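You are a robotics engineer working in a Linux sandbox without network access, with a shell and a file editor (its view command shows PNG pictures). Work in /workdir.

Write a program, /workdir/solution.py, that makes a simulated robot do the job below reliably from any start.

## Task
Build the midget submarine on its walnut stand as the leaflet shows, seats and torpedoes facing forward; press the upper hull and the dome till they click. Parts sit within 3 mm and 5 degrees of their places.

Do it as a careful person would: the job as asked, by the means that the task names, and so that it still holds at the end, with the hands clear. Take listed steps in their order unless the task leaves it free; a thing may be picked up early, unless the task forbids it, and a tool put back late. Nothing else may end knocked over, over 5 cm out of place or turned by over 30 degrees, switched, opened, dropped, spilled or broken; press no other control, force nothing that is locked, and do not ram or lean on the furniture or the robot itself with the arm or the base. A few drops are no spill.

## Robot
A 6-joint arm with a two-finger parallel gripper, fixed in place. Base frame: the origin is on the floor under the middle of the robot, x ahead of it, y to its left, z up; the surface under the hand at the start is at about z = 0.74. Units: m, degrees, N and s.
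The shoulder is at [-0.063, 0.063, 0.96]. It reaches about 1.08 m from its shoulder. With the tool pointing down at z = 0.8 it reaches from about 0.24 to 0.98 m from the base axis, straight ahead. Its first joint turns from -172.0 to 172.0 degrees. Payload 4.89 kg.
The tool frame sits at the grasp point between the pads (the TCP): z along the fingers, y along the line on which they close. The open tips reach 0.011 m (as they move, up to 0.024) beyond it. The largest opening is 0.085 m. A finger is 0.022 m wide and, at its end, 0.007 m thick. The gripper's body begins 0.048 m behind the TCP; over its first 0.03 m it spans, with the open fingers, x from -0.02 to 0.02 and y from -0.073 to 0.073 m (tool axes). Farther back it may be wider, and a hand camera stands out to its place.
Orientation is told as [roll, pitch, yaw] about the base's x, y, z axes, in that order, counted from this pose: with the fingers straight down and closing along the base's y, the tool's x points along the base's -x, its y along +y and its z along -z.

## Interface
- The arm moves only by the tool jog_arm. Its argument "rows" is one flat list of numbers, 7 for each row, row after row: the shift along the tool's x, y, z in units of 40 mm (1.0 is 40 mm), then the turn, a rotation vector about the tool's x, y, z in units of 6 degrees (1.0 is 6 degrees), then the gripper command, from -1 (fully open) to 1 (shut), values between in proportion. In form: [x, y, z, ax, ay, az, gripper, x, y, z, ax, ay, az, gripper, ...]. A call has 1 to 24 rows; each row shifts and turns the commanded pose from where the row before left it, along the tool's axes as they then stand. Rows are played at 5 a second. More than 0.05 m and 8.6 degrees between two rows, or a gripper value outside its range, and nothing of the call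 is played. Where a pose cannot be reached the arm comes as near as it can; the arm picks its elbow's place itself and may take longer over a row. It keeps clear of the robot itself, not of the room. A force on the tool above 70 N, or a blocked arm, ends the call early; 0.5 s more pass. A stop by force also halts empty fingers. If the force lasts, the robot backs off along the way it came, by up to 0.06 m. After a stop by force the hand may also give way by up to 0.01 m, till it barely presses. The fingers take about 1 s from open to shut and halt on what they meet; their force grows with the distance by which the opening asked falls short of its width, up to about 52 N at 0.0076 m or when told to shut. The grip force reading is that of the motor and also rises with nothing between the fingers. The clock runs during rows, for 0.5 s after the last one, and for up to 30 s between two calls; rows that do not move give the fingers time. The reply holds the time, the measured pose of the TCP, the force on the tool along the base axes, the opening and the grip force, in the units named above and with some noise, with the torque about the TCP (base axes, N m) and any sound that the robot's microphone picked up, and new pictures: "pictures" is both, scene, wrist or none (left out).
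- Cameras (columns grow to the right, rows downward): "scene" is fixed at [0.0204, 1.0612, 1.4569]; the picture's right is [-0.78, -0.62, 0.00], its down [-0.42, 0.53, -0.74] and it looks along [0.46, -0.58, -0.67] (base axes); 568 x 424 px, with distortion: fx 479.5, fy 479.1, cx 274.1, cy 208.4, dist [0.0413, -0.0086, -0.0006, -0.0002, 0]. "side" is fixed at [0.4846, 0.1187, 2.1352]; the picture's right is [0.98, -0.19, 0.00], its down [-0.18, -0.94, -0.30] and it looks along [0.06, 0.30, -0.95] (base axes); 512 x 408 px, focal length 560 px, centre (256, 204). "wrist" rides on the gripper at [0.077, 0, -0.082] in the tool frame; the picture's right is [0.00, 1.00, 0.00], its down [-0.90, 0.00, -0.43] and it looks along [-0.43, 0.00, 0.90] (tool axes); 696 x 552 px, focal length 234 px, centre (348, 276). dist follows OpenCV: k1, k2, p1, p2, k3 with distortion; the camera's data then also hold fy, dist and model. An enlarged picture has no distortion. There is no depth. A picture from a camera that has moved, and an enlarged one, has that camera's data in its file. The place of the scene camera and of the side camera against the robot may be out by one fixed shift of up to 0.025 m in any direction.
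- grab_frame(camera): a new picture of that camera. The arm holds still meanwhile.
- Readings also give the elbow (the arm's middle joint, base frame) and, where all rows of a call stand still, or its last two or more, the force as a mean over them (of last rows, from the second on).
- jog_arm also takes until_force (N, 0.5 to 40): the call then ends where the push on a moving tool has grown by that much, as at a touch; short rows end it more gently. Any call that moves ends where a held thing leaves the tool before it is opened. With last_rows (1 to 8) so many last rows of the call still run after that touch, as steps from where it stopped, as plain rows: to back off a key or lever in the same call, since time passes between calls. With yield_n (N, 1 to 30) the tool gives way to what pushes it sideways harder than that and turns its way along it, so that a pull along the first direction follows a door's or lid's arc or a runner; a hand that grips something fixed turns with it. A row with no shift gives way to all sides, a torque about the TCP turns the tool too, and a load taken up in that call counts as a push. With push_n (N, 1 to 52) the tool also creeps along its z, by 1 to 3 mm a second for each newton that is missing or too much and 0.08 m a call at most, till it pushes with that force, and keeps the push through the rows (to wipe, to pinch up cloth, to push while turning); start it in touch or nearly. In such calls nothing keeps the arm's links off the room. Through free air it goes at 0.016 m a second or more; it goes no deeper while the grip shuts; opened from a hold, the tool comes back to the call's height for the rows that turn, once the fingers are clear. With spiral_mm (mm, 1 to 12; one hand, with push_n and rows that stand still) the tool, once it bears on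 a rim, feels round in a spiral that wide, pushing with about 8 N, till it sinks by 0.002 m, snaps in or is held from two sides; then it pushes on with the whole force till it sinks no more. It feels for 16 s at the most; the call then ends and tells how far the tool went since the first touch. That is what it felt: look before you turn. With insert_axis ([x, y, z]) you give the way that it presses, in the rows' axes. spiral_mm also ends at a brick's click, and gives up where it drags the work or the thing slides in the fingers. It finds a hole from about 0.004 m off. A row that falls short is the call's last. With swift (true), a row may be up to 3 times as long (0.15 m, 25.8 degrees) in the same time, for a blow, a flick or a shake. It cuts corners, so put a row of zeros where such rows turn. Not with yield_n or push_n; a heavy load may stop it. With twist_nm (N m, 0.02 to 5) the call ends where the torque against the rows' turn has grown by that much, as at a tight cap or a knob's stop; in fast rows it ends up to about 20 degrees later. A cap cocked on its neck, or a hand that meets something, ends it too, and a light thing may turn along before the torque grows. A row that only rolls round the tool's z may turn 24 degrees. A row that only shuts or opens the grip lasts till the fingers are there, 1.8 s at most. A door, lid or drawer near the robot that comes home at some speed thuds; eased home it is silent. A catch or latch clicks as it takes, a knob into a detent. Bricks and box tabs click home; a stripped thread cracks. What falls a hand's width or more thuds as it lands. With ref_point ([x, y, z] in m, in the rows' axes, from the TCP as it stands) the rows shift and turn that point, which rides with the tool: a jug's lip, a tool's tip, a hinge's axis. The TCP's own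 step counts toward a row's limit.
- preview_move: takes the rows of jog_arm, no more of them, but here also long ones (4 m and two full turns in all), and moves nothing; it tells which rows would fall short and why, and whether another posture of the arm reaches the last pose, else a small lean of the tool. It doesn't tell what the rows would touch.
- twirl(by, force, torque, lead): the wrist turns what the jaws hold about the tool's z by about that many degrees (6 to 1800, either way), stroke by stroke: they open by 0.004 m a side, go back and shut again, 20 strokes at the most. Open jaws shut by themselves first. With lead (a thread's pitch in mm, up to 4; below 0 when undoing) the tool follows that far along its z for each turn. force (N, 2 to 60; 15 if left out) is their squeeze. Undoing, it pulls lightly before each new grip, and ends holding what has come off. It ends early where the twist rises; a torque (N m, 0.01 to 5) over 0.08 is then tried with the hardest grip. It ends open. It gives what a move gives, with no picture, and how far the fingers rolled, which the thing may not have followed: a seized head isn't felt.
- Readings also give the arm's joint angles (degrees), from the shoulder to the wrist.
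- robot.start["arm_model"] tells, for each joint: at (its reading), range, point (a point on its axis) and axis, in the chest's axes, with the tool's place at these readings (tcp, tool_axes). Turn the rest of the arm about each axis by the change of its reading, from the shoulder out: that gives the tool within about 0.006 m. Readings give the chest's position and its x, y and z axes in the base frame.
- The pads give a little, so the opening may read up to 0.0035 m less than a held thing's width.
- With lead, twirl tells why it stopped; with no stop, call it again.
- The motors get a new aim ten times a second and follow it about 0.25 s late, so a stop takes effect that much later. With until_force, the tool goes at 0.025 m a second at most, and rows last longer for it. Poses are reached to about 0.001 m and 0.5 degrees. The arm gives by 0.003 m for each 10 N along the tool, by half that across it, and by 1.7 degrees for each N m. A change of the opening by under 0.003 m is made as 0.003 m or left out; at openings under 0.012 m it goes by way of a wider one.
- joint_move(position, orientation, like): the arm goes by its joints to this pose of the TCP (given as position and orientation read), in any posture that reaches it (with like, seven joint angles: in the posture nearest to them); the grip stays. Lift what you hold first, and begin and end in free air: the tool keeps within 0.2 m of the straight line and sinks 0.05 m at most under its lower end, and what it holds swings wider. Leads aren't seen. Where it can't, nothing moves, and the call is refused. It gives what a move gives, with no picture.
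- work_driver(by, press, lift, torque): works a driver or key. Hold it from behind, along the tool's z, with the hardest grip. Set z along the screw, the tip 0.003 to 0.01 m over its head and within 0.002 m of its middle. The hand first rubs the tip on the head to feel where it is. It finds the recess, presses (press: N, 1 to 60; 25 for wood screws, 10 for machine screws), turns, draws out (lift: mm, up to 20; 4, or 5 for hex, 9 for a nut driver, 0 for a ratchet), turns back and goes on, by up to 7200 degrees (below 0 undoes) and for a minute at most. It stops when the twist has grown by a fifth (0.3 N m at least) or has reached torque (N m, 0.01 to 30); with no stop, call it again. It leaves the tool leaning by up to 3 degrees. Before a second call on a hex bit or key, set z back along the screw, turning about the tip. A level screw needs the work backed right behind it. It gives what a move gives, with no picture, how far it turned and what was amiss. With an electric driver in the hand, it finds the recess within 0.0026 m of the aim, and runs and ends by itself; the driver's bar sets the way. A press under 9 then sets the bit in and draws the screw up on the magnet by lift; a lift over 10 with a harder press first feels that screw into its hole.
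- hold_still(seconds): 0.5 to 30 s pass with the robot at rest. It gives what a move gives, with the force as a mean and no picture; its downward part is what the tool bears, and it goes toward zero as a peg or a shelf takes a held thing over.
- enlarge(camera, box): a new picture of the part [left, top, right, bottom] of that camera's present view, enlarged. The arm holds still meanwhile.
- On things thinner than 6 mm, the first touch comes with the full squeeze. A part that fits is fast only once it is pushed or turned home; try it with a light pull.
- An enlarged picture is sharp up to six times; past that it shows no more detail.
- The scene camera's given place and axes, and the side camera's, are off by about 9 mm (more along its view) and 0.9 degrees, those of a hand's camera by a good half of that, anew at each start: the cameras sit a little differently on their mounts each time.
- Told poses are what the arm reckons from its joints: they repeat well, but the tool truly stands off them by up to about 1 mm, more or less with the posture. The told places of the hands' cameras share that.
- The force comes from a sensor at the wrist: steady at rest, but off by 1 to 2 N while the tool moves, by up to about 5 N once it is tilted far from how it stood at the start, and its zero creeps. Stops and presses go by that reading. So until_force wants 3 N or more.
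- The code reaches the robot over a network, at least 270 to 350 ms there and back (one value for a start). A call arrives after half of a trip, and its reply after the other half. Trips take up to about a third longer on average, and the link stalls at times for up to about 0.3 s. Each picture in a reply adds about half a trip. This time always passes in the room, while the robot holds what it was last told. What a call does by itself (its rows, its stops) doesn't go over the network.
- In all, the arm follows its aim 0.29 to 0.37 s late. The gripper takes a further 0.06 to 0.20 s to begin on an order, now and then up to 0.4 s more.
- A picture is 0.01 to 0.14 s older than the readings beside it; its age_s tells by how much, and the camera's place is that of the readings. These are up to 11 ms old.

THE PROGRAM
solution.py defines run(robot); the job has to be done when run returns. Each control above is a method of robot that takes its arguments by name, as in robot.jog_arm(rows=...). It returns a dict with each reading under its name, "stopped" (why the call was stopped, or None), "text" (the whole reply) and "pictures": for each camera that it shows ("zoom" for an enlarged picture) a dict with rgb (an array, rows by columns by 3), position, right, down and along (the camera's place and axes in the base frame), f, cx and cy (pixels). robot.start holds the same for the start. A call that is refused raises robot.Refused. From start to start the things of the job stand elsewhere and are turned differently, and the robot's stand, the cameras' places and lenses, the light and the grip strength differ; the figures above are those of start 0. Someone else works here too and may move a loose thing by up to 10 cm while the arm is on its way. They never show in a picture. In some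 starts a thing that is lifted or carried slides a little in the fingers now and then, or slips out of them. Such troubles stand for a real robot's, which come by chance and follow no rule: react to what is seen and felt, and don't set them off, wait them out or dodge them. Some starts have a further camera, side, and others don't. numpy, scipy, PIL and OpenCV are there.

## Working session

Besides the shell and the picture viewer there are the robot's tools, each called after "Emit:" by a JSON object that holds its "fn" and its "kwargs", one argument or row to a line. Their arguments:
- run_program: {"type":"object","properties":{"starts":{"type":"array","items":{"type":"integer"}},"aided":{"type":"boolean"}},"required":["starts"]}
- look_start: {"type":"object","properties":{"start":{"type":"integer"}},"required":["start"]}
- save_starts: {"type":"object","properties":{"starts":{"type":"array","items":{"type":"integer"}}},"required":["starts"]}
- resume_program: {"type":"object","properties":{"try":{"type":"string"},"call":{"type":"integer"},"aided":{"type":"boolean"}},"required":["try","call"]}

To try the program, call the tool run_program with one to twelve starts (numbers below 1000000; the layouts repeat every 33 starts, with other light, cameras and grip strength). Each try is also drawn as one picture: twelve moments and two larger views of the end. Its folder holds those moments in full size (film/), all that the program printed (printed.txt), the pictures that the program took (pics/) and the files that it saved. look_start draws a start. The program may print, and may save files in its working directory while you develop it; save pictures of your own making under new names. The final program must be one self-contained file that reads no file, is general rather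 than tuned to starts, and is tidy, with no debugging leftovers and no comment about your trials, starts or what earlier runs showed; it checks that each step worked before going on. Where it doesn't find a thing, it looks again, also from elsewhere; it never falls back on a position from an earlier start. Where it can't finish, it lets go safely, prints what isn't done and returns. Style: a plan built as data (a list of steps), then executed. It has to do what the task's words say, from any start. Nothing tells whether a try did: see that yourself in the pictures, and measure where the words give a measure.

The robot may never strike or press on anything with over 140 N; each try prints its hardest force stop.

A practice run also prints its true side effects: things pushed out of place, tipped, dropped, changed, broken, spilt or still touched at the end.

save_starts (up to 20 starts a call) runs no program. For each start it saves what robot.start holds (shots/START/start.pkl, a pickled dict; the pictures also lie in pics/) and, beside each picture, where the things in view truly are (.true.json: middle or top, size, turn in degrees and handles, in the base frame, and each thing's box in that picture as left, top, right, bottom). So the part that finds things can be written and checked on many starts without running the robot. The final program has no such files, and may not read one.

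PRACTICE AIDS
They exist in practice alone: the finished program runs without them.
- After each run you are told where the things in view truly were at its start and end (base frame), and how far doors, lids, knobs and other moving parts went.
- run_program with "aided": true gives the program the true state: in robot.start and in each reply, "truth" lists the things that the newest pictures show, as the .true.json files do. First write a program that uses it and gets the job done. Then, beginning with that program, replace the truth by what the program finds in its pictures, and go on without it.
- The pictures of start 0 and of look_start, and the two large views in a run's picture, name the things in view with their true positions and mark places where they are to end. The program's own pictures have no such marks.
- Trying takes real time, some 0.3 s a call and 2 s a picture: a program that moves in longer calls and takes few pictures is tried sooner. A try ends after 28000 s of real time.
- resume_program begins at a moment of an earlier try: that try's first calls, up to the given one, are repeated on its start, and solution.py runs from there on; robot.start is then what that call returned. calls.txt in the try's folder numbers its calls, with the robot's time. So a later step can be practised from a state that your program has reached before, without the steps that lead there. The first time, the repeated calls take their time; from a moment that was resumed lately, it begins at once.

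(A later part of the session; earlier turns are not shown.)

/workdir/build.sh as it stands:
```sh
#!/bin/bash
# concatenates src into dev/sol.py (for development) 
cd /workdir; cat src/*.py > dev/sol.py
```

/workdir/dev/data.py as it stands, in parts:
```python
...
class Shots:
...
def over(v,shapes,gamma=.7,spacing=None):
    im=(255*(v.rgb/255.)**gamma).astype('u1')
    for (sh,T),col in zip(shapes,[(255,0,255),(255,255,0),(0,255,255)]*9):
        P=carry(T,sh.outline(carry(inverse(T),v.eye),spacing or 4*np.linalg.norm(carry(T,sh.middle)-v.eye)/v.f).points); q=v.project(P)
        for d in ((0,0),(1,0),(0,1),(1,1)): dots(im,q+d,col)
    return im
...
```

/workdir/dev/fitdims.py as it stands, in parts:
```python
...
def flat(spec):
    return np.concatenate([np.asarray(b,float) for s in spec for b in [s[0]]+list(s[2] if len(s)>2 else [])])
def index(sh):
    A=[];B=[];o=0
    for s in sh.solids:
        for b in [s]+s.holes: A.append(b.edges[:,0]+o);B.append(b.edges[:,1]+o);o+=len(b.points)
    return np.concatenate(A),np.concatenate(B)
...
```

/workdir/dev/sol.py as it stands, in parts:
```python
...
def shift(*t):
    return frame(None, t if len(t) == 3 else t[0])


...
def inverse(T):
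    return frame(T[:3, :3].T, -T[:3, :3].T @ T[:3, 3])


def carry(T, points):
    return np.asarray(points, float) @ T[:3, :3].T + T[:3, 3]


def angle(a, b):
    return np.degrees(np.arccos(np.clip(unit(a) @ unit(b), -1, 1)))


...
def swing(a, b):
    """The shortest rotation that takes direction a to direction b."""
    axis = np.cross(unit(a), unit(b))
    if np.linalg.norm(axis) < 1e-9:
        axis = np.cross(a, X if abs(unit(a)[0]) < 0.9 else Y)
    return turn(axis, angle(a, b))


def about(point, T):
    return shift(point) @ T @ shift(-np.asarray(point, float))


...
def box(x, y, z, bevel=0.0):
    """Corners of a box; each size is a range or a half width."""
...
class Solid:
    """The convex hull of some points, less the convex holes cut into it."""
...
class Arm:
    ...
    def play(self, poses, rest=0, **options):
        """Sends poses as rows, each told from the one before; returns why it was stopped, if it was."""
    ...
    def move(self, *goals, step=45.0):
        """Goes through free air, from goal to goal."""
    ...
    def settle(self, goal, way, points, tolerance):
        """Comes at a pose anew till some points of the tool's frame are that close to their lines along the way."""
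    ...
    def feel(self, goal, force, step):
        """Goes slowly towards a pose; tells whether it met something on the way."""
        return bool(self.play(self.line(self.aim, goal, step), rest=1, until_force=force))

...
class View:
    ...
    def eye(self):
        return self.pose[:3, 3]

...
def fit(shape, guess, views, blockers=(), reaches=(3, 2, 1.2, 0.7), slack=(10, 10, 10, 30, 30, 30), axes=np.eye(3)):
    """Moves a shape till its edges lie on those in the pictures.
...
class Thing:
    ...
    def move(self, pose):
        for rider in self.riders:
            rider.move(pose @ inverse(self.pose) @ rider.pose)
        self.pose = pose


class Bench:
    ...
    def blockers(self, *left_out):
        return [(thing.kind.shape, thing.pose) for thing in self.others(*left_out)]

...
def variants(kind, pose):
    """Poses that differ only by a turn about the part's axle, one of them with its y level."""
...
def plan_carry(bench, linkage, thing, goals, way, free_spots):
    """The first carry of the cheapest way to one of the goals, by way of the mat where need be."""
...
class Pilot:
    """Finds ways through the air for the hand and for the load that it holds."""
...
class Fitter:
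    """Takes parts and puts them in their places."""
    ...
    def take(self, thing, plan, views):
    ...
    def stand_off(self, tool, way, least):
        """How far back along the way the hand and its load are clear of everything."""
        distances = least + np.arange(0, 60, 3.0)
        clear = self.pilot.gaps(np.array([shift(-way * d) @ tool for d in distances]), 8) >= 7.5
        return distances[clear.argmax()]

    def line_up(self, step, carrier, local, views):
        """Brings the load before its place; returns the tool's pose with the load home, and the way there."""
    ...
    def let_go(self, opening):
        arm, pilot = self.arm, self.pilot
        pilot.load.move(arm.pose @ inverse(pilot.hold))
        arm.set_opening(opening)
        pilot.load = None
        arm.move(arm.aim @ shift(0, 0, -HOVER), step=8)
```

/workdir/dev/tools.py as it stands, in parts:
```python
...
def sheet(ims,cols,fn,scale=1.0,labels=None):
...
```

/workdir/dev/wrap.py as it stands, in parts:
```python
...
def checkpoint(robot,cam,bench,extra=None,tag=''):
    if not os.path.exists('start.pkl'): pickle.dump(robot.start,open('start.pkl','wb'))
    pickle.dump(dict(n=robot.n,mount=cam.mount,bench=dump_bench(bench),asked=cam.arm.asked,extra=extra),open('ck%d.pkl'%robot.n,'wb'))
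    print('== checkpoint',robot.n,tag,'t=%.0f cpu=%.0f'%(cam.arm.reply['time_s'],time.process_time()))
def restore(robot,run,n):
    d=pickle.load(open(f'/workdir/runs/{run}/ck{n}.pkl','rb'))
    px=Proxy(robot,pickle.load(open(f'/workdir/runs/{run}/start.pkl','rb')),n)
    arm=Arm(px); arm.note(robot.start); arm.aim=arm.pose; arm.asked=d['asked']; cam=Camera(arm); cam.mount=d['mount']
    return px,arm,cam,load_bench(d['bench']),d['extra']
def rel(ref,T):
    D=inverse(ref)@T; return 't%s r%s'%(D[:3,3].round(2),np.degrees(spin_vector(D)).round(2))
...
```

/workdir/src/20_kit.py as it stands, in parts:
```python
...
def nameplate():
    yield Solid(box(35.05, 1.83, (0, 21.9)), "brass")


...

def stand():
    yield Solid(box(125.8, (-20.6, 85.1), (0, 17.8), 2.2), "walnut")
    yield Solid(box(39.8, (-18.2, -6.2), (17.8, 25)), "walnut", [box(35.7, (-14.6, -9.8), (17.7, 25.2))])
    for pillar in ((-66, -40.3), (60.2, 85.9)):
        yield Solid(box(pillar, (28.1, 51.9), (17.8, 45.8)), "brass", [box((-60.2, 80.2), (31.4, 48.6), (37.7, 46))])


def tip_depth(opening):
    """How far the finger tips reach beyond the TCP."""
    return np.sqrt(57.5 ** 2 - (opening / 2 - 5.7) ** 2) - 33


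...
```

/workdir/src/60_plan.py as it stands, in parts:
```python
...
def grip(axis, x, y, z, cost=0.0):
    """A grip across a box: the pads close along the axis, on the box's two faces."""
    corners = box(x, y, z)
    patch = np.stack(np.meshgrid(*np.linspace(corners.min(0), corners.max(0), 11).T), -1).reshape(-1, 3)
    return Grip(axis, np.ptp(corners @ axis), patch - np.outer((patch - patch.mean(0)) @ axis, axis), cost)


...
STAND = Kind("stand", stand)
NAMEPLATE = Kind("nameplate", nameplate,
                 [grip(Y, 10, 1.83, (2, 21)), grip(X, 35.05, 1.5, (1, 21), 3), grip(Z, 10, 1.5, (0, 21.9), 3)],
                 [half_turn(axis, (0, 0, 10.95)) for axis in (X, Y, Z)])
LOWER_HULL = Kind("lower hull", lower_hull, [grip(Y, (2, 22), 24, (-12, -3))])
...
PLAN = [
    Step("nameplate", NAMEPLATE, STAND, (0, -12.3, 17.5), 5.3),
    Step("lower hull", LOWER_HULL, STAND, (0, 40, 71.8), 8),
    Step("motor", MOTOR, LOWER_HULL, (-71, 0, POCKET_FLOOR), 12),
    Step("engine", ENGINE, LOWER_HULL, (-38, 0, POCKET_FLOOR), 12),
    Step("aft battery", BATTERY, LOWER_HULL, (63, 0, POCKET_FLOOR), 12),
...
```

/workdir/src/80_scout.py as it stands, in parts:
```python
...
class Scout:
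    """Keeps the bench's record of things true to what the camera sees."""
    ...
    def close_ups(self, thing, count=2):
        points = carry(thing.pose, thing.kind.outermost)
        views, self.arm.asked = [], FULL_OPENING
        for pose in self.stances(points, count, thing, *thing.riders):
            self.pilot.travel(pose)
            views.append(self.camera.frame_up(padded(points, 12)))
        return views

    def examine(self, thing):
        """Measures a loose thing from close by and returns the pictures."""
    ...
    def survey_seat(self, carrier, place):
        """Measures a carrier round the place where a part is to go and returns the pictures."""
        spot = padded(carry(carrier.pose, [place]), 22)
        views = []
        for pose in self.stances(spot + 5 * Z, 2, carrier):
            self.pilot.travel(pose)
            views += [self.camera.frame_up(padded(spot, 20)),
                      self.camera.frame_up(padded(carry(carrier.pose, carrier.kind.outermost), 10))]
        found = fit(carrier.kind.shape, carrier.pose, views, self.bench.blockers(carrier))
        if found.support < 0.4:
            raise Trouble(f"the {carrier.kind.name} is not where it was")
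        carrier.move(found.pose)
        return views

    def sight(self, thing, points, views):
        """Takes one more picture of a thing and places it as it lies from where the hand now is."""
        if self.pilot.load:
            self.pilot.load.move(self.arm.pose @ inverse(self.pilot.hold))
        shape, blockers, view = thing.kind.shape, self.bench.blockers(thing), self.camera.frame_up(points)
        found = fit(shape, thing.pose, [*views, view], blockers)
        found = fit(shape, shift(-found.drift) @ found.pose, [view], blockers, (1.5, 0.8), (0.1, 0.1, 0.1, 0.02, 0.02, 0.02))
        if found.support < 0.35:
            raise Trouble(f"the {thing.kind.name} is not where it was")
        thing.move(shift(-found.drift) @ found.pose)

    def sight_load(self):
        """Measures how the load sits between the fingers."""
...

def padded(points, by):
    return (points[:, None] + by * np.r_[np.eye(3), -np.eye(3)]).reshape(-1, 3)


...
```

View /tmp/a.png

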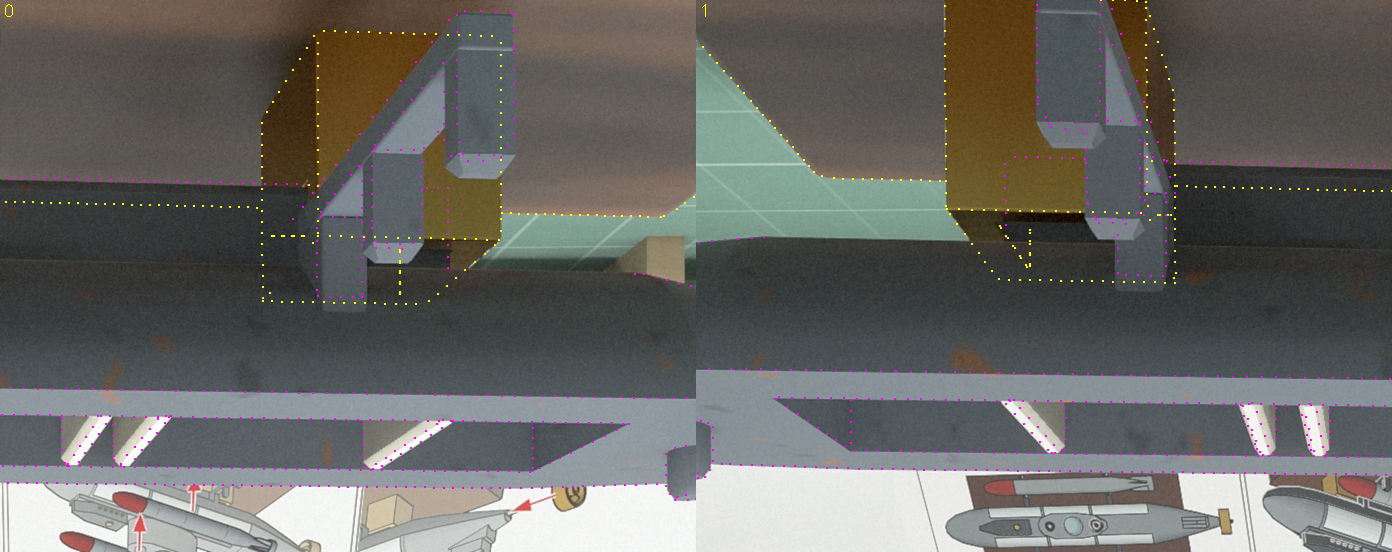

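```bash
cd /workdir; python3 - <<'E'
p='src/20_kit.py'; s=open(p).read()
old=s[s.index('def stand():'):s.index('def tip_depth')]
new='''def stand():
    yield Solid(box(125, (-20.45, 84.55), (0, 18), 2.3), "walnut")
    yield Solid(box(40, (-19.05, -7.15), (18, 25.5)), "walnut", [box(35.7, (-15.55, -10.65), (17.9, 25.7))])
    for pillar in ((-66.1, -40.4), (60.4, 86.2)):
        yield Solid(box(pillar, (28.05, 51.95), (18, 45.9)), "brass", [box((-60.55, 80.65), (31.6, 48.4), (37.5, 46.1))])


'''
s=s.replace(old,new).replace('box(35.05, 1.83, (0, 21.9))','box(35.05, 2.05, (0, 22))'); open(p,'w').write(s)
p='src/60_plan.py'; s=open(p).read()
s=s.replace("grip(Y, 10, 1.83, (2, 21))","grip(Y, 10, 2.05, (2, 21))").replace("(0, 21.9), 3)","(0, 22), 3)").replace("(0, 0, 10.95)","(0, 0, 11)").replace("(0, -12.3, 17.5), 5.3","(0, -13.1, 18), 7.5").replace("(0, 40, 71.8), 8)","(0, 40, 71.5), 8.5)")
open(p,'w').write(s)
p='src/80_scout.py'; s=open(p).read()
s=s.replace("found = fit(carrier.kind.shape, carrier.pose, views, self.bench.blockers(carrier))","found = refit(carrier, views, self.bench.blockers(carrier))")
s=s.replace("found = fit(shape, thing.pose, [*views, view], blockers)","found = refit(thing, [*views, view], blockers)")
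s=s.replace('''def padded(''','''def refit(thing, views, blockers):
    """Fits a thing from where it is thought to be; the stand is taken to lie flat."""
    if thing.kind is not STAND:
        return fit(thing.kind.shape, thing.pose, views, blockers)
    level = about(thing.middle, swing(thing.pose[:3, 2], Z)) @ thing.pose
    return fit(STAND.shape, level, views, blockers, slack=(10, 10, 10, 0.001, 0.001, 30))


def padded(''')
open(p,'w').write(s)
E
./build.sh; cat > solution.py <<'E'
import sys; sys.path.insert(0,'/workdir/dev')
from wrap import *
RUN,CALL,FIRST,LAST='009_start9',129,0,10
def run(robot):
    robot,arm,cam,bench,_=restore(robot,RUN,CALL); pilot=Pilot(arm,bench); scout=Scout(cam,pilot); F=Fitter(scout)
    for step in PLAN[FIRST:LAST]:
        thing=next(t for t in bench.things if t.kind is step.kind and not t.mounted); car=next(t for t in bench.things if t.kind is step.carrier)
        cv=scout.survey_seat(car,step.place); views=scout.examine(thing)
        goal=car.pose@shift(step.place); goals=[g for tw in (step.kind.twins if step.kind is not NAMEPLATE else [np.eye(4)]) for g in variants(step.kind,goal@tw)]
        plan=plan_carry(bench,arm.linkage,thing,goals,car.pose[:3,:3]@step.way,lambda:[])
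        print(step.label,'cost %.1f w %.1f open %d/%d tilt %d'%(plan.cost,plan.width,plan.opening,plan.release,angle((plan.goal@plan.hold)[:3,2],-Z)),'tip',carry(plan.hold,(0,0,tip_depth(plan.width))),'axis',plan.hold[:3,1].round())
        local=inverse(car.pose)@plan.goal
        F.take(thing,plan,views); print('  op',arm.opening,arm.reply['finger_force'])
        scout.sight_load()
        tool,way=F.line_up(step,car,local,cv)
        def where(): return rel(car.pose@shift(step.place),arm.pose@inverse(pilot.hold)@inverse(local)@shift(step.place))
        print('  lined',where(),'carrier tilt %.2f'%angle(car.pose[:3,2],Z))
        arm.play([],3); f0=arm.force
        for off in ((0,0),(.7,0),(-.7,0),(0,.7),(0,-.7)):
            t2=car.pose@shift(*off,0)@inverse(car.pose)@tool
            if any(off):
                up=shift(-way*F.stand_off(tool,way,step.depth+7))@t2; arm.move(up,step=10); arm.settle(up,way,np.zeros((1,3)),.3)
            arm.feel(shift(way*4)@t2,6,1.5); print('  in',off,where(),arm.force-f0)
            if (tool[:3,3]-arm.pose[:3,3])@way<step.depth-2.5: break
        out=[]
        for k in range(14):
            arm.play([shift(way)@arm.aim],3); d=(tool[:3,3]-arm.pose[:3,3])@way; f=-(arm.force-f0)@way; out.append('%.1f:%.0f'%(d,f))
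            if f>22: break
        print('  push',' '.join(out),where()); out=[]
        for k in range(12):
            arm.play([shift(-way*(2 if f>6 else 1))@arm.aim],3); d=(tool[:3,3]-arm.pose[:3,3])@way; f=-(arm.force-f0)@way; out.append('%.1f:%.0f'%(d,f))
            if f<-2.5 or f<1.5 and len(out)>2 and float(out[-3].split(':')[1])<1.5: break
        print('  pull',' '.join(out))
        arm.feel(shift(way*5)@tool,12,1); print('  again',where())
        scout.sight_load()
        F.let_go(plan.release); thing.mounted=True; car.riders.append(thing)
        views=scout.close_ups(thing); r=fit(thing.kind.shape,thing.pose,views,bench.blockers(thing)); thing.move(r.pose)
        r2=refit(car,views,bench.blockers(car)); print('  verify %.2f %.2f'%(r.support,r2.support),rel(r2.pose@shift(step.place),r.pose@inverse(local)@shift(step.place)),'carrier',rel(car.pose,r2.pose))
        checkpoint(robot,cam,bench,tag=step.label)
    print('.\n'*900)
E
cat > dev/p.sh <<'E'
#!/bin/bash
# print a run's log without the noise
d=$(ls -d /workdir/runs/${1}* | tail -1); grep -v '^\.$' $d/printed.txt | sed 's/the force on the tool changed by.*got//' | cut -c1-${2:-200}
E
chmod +x dev/p.sh
```

```text
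(no output)
```

Emit:
{"fn": "resume_program", "kwargs": {
  "try": "009_start9",
  "call": 129
}}

```text
start 9: the program crashed; ended at 699 s after 232 calls; force stops 0; side effects: none; picture: runs/017_start9/film.png
truly, at the start (base frame, m): lower hull middle [0.376, 0.564, 0.77], turned -45.0 degrees; blue electric motor middle [0.4, 0.676, 0.764], turned -134.0 degrees; green diesel engine middle [0.479, 0.726, 0.764], turned 146.0 degrees; cream bulkhead middle [0.518, 0.793, 0.766], turned -45.0 degrees; crew seat middle [0.5, 0.678, 0.764], turned 112.0 degrees; red battery bank middle [0.449, 0.62, 0.762], turned 144.0 degrees; cream bulkhead middle [0.468, 0.843, 0.766], turned -45.0 degrees; crew seat middle [0.458, 0.783, 0.764], turned -176.0 degrees; red battery bank middle [0.371, 0.795, 0.762], turned 43.0 degrees; conning tower middle [0.827, 0.239, 0.769], turned -141.0 degrees; silver periscope middle [0.85, 0.355, 0.785], turned -45.0 degrees; black air mast middle [0.791, 0.436, 0.772], turned 35.0 degrees; bow casing middle [0.696, 0.346, 0.756], turned -47.0 degrees; tail fin middle [0.752, 0.293, 0.767], turned 44.0 degrees; ring propeller middle [0.613, 0.421, 0.764], turned 41.0 degrees; red-nosed torpedo middle [0.619, 0.692, 0.765], turned -45.0 degrees
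truly, at the end (base frame, m): lower hull middle [0.616, 0.542, 0.809], turned -45.0 degrees; blue electric motor middle [0.573, 0.588, 0.825], turned -45.0 degrees; green diesel engine middle [0.596, 0.565, 0.825], turned 135.0 degrees; cream bulkhead middle [0.518, 0.793, 0.766], turned -45.0 degrees; crew seat middle [0.5, 0.678, 0.764], turned 112.0 degrees; red battery bank middle [0.449, 0.62, 0.762], turned 144.0 degrees; cream bulkhead middle [0.468, 0.843, 0.766], turned -45.0 degrees; crew seat middle [0.458, 0.783, 0.764], turned -176.0 degrees; red battery bank middle [0.372, 0.795, 0.762], turned 43.0 degrees; conning tower middle [0.827, 0.239, 0.769], turned -141.0 degrees; silver periscope middle [0.85, 0.355, 0.785], turned -45.0 degrees; black air mast middle [0.791, 0.436, 0.772], turned 35.0 degrees; bow casing middle [0.696, 0.346, 0.756], turned -47.0 degrees; tail fin middle [0.752, 0.293, 0.767], turned 44.0 degrees; ring propeller middle [0.613, 0.421, 0.764], turned 41.0 degrees; red-nosed torpedo middle [0.62, 0.692, 0.765], turned -45.0 degrees
-0.1  -0.26 -0.07]
    sight #314: t[-0.01  0.    0.01] r[-0. -0.  0.] sup 0.67 len 597 drift [ 0.02 -0.02 -0.06]
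  op 25.3 42.8
    sight_load #319: t[0.08 0.13 0.  ] r[-0.04  0.04 -0.01] sup 0.65 len 571 drift [-0.33 -0.47 -0.01]
    sight_load #321: t[-0.06  0.01  0.  ] r[-0.01  0.04  0.01] sup 0.66 len 566 drift [-0.02 -0.04 -0.06]
    sight #322: t[-0.04  0.02 -0.04] r[ 0.14  0.01 -0.01] sup 0.66 len 1169 drift [ 0.14 -0.19 -0.01]
    sight #322: t[-0.02  0.    0.03] r[ 0.  0. -0.] sup 0.73 len 476 drift [ 0.05 -0.07 -0.09]
  lined t[-0.07 -0.28 30.88] r[-0.2   0.06 -0.02] carrier tilt 6.84
   #325 jog_arm t=634.6 {'until_force': 6} 24 [596.5 568.  847.9] [-5.6, -3.1, -44.8] F [0.7, 0.5, 1.9] M [-0.04, 0.12, 0.03] op 0.0253 42.7 | stopped in row 24: the force on the tool changed by as much as was asked; the commanded pose now lies on the row's line, as far along as the tool got []
  in (0, 0) t[-0.12  0.73  1.04] r[ 0.3   0.26 -0.  ] [ 0.3 -0.1  1.5]
  push 0.9:3 0.9:5 0.8:7 0.2:7 0.2:9 0.2:11 0.2:12 0.2:15 0.2:16 0.1:18 0.0:20 -0.1:22 t[ 0.05  0.9  -0.07] r[0.4  0.56 0.03]
  pull -0.1:18 0.0:15 0.0:11 0.0:7 0.1:5 0.1:4 0.2:1 1.6:0 2.1:-0
   #347 jog_arm t=674.2 {'until_force': 12} 9 [595.9 567.9 847.2] [-5.5, -3.2, -44.7] F [0.6, 0.5, 1.3] M [0.0, 0.06, 0.01] op 0.0253 42.9 | stopped in row 9: the force on the tool changed by as much as was asked; the commanded pose now lies on the row's line, as far along as the tool got []
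  again t[-0.45  0.37  0.31] r[0.41 0.15 0.09]
    sight_load #348: t[-0.02  0.    0.  ] r[-0.   -0.02 -0.  ] sup 0.62 len 571 drift [-0.01 -0.02 -0.05]
  verify 0.55 0.71 t[-1.08 -0.22  1.39] r[ 0.42 -1.24 -0.3 ] carrier t[ 0.77 -0.3  -3.01] r[-0.58  3.5   0.17]
== checkpoint 355 engine t=690 cpu=14
    survey_seat #361: t[-0.82 -0.84 -0.08] r[-0.82 -0.29  0.22] sup 0.28 len 1459 drift [-0.02  0.09  0.05]
Traceback (most recent call last):
  File "solution.py", line 8, in run
    cv=scout.survey_seat(car,step.place); views=scout.examine(thing)
  File "/workdir/dev/wrap.py", line 59, in g
    try: return f(self,*a,**k)
                ~^^^^^^^^^^^^^
  File "/workdir/dev/sol.py", line 1702, in survey_seat
    raise Trouble(f"the {carrier.kind.name} is not where it was")
sol.Trouble: the lower hull is not where it was
```

```bash
cd /workdir; dev/p.sh 017 | grep -v "^   #" | head -56; python3 - <<'E'
import sys; sys.path.insert(0,'/workdir/dev')
from data import *
S=Shots('017'); ns=sorted(S.meta); print(ns)
sheet([over(S[n],[]) for n in ns[-6:]],3,'/tmp/a.png',.6,ns[-6:])
E
```

```text
    survey_seat #135: t[-0.17  0.23 -0.03] r[-0.   -0.   -0.08] sup 0.66 len 999 drift [-0.51  0.25 -0.25]
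nameplate cost 0.0 w 4.1 open 14/10 tilt 0 tip [0.   0.   8.31] axis [0. 1. 0.]
    sight #141: t[-0.04  0.06  0.01] r[ 0.07 -0.02 -0.  ] sup 0.82 len 197 drift [ 0.   -0.09 -0.  ]
    sight #141: t[-0.01  0.    0.  ] r[ 0. -0.  0.] sup 0.76 len 145 drift [ 0.02 -0.03 -0.02]
  op 4.0 40.7
    sight_load #145: t[-0.13  0.12  0.  ] r[-0.02  0.01 -0.02] sup 0.75 len 89 drift [-0.33 -0.35 -0.03]
    sight_load #147: t[-0.5   0.02 -0.  ] r[-0.01  0.   -0.03] sup 0.81 len 95 drift [ 0.01 -0.11  0.05]
    sight #148: t[0.04 0.09 0.05] r[-0.   -0.    0.01] sup 0.66 len 807 drift [-0.19 -0.14 -0.12]
    sight #148: t[0.   0.01 0.01] r[ 0.  0. -0.] sup 0.69 len 325 drift [-0.05 -0.04 -0.04]
  lined t[ 0.38  0.14 17.99] r[-0.12 -0.13 -0.03] carrier tilt 0.00
  in (0, 0) t[0.1  0.09 3.49] r[-0.22 -0.13 -0.03] [-0.1  0.1  0.6]
  push 3.5:3 3.5:5 3.5:10 3.4:9 3.3:11 3.2:13 3.2:15 3.1:18 3.1:19 3.0:19 3.0:22 2.8:23 t[0.22 0.41 2.79] r[-0.02 -0.23  0.07]
  pull 2.8:22 2.8:17 2.7:13 2.7:9 2.6:3 2.7:0 2.9:1 4.1:-0
  again t[0.09 0.32 2.79] r[ 0.18 -0.13 -0.03]
    sight_load #173: t[0.22 0.01 0.  ] r[-0.    0.02 -0.03] sup 0.67 len 95 drift [-0.05  0.   -0.03]
  verify 0.84 0.68 t[-1.59  0.97  1.66] r[0.76 0.65 0.51] carrier t[-0.37 -0.27 -0.42] r[-0.   -0.    0.18]
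== checkpoint 179 nameplate t=355 cpu=4
    survey_seat #185: t[-0.01 -0.82 -0.42] r[0.   0.   0.16] sup 0.72 len 1099 drift [-0.12 -0.52 -0.13]
lower hull cost 0.0 w 48.0 open 58/54 tilt 0 tip [ 12.   0. -13.] axis [0. 1. 0.]
    sight #191: t[0.06 0.28 0.08] r[-0.04 -0.05 -0.06] sup 0.69 len 2483 drift [-0.37 -0.25 -0.18]
    sight #191: t[0.   0.01 0.02] r[-0.    0.   -0.01] sup 0.70 len 2222 drift [-0.03 -0.03 -0.06]
  op 47.7 43.1
    sight_load #196: t[0.12 0.12 0.01] r[-0.03  0.   -0.  ] sup 0.65 len 1932 drift [-0.32 -0.29 -0.18]
    sight_load #198: t[ 0.03  0.01 -0.  ] r[-0.02  0.07  0.01] sup 0.63 len 1949 drift [-0.01 -0.   -0.1 ]
    sight #199: t[-0.01 -0.87  0.77] r[-0.   -0.   -0.19] sup 0.64 len 408 drift [ 0.04 -0.03 -0.02]
    sight #199: t[-0.01  0.    0.  ] r[-0.  0. -0.] sup 0.68 len 378 drift [ 0.02 -0.03 -0.02]
  lined t[-0.3   0.06 18.42] r[-0.15 -0.45 -0.14] carrier tilt 0.00
  in (0, 0) t[-0.31  0.27  8.52] r[-0.15  0.05 -0.14] [ 0.7 -0.6  1.5]
  in (0.7, 0) t[0.91 0.1  8.31] r[ 0.25 -0.05 -0.04] [0.7 0.3 1.6]
  in (-0.7, 0) t[-0.86 -0.21  8.3 ] r[-0.25 -0.05  0.06] [ 1.1 -0.2  1.3]
  in (0, 0.7) t[0.32 0.91 8.03] r[0.25 0.05 0.16] [ 1.1  0.2 -0.3]
  in (0, -0.7) t[-0.14 -0.8   8.48] r[-0.25 -0.15  0.16] [1.6 0.9 0.9]
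  push 8.5:4 8.5:6 8.5:7 8.5:10 8.5:11 8.5:13 8.5:15 8.4:17 8.4:19 8.4:21 8.3:22 t[-0.07 -0.17  8.28] r[-0.35 -0.15  0.16]
  pull 8.3:18 8.3:15 8.1:11 8.1:7 8.1:3 8.2:1 8.8:-0 10.5:-1
  again t[-0.06 -0.04  8.28] r[ 0.15 -0.15 -0.14]
    sight_load #238: t[ 0.01 -0.   -0.02] r[-0.02  0.17 -0.01] sup 0.63 len 1949 drift [ 0.02  0.01 -0.12]
  verify 0.25 0.46 t[0.63 1.61 6.34] r[-3.49 -0.48 -0.26] carrier t[ 0.41 -0.05 -1.1 ] r[ 0.  -0.   0.2]
== checkpoint 244 lower hull t=477 cpu=8
    survey_seat #250: t[-0.24  1.66 -3.7 ] r[-2.91  0.49  0.14] sup 0.55 len 1534 drift [-0.27  0.44 -0.17]
motor cost 0.2 w 21.1 open 31/27 tilt 6 tip [ 0. -0. 14.] axis [-1. -0.  0.]
    sight #256: t[ 0.32 -0.12 -0.16] r[0.18 0.03 0.08] sup 0.72 len 329 drift [0.5  0.18 0.1 ]
    sight #256: t[ 0.01 -0.01  0.01] r[0. 0. 0.] sup 0.46 len 288 drift [ 0.06  0.01 -0.03]
  op 20.8 42.7
    sight_load #260: t[-0.15  0.12  0.01] r[ 0.08 -0.03 -0.01] sup 0.80 len 242 drift [-0.45 -0.45 -0.13]
    sight_load #262: t[ 0.   -0.07  0.  ] r[ 0.01 -0.    0.  ] sup 0.79 len 243 drift [ 0.    0.   -0.09]
    sight #263: t[-0.09  0.8  -0.43] r[ 0.07 -0.05 -0.01] sup 0.71 len 1222 drift [ 0.19 -0.06  0.02]
    sight #263: t[-0.02 -0.    0.01] r[0. 0. 0.] sup 0.68 len 329 drift [ 0.08 -0.06 -0.03]
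  lined t[ 0.29 -0.38 21.75] r[ 0.03 -0.11  0.09] carrier tilt 6.33
  in (0, 0) t[-0.21  0.2  -0.21] r[ 0.03 -0.01  0.09] [0.7 1.2 1. ]
  push -0.3:3 -0.4:5 -0.5:7 -0.6:9 -0.9:10 -1.0:10 -1.2:12 -1.3:14 -1.4:16 -1.5:18 -1.6:20 -1.6:22 -1.7:22 -1.8:24 t[-1.15  0.92 -1.78] r[ 0.53 -0.4  -0.01]
  pull -1.7:22 -1.7:17 -1.8:14 -1.7:11 -1.6:7 -1.6:3 -1.3:2 -0.4:0 0.6:0 1.7:-0
  again t[-0.7   0.7  -1.58] r[ 0.23 -0.01  0.09]
    sight_load #296: t[-0.  -0.1  0. ] r[ 0.02  0.   -0.  ] sup 0.69 len 243 drift [ 0.01  0.   -0.08]
  verify 0.76 0.77 t[0.07 1.23 0.05] r[ 3.11 -0.26 -0.28] carrier t[-0.41  1.06  2.34] r[ 0.22 -3.4   0.06]
== checkpoint 302 motor t=588 cpu=11
    survey_seat #308: t[-0.44  0.98  2.17] r[ 0.24 -3.37 -0.02] sup 0.68 len 1527 drift [0.43 0.06 0.25]
[131, 132, 134, 135, 137, 139, 141, 145, 147, 148, 173, 177, 179, 181, 182, 184, 185, 187, 189, 191, 196, 198, 199, 238, 242, 244, 246, 247, 249, 250, 252, 254, 256, 260, 262, 263, 296, 300, 302, 304, 305, 307, 308, 310, 312, 314, 319, 321, 322, 348, 352, 355, 357, 358, 360, 361]
```

View /tmp/a.png

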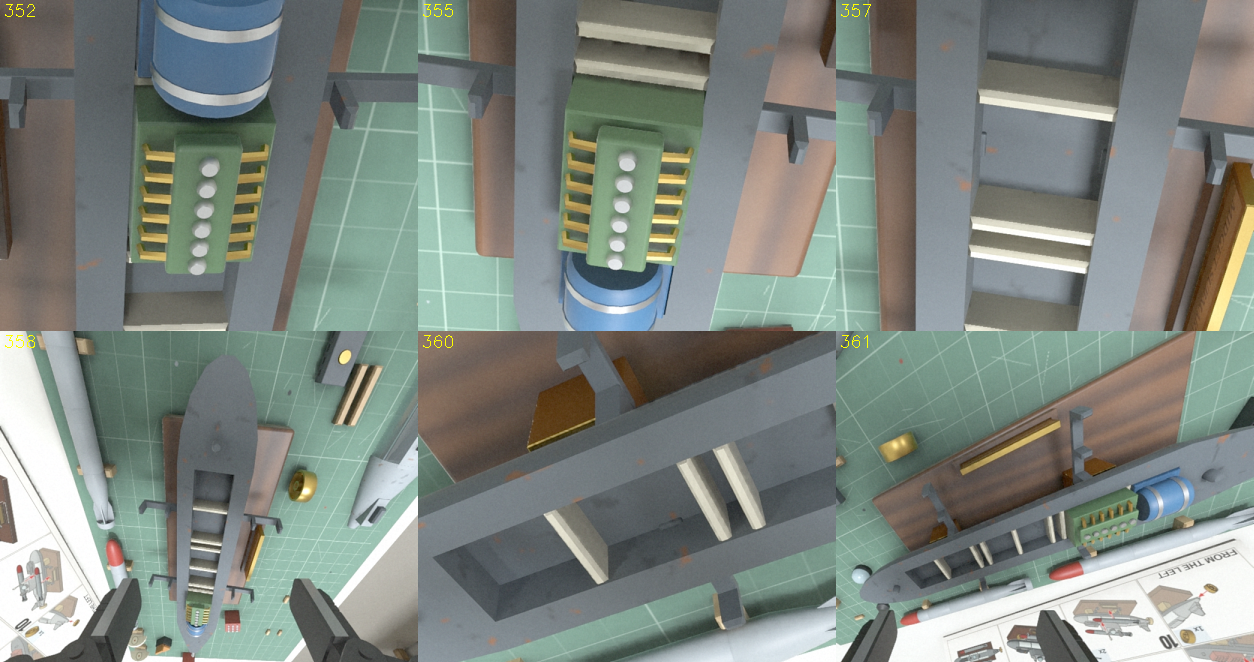

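```bash
cd /workdir; wc -l src/*.py dev/*.py solution.py; cat build.sh; ls runs | tail -30
```

```text
    15 src/00_head.py
   261 src/10_geom.py
   187 src/20_kit.py
   147 src/30_arm.py
   186 src/40_camera.py
    79 src/50_fit.py
   268 src/55_search.py
    69 src/58_ground.py
    76 src/60_plan.py
    61 src/65_world.py
   165 src/70_holds.py
    52 src/75_pilot.py
   179 src/80_scout.py
    57 src/85_hands.py
    67 dev/cal.py
    36 dev/colours.py
    23 dev/d_stand.py
    71 dev/data.py
    32 dev/dims.py
    57 dev/fitdims.py
    54 dev/lib.py
    40 dev/m1.py
    52 dev/m2.py
    54 dev/m3.py
    38 dev/m4.py
    25 dev/meas.py
  1802 dev/sol.py
    23 dev/t_cov.py
    30 dev/t_plan.py
    25 dev/t_search.py
    31 dev/tools.py
    10 dev/tubes.py
    62 dev/wrap.py
    40 solution.py
  4374 total
#!/bin/bash
# concatenates src into dev/sol.py (for development) 
cd /workdir; cat src/*.py > dev/sol.py
003_start0
004_start0
005_start9
006_start9
007_start9
008_start10
008_start2
008_start27
008_start9
009_start9
010_start9
011_start9
012_start9
013_start9
014_start9
015_start9
016_start9
017_start9
```

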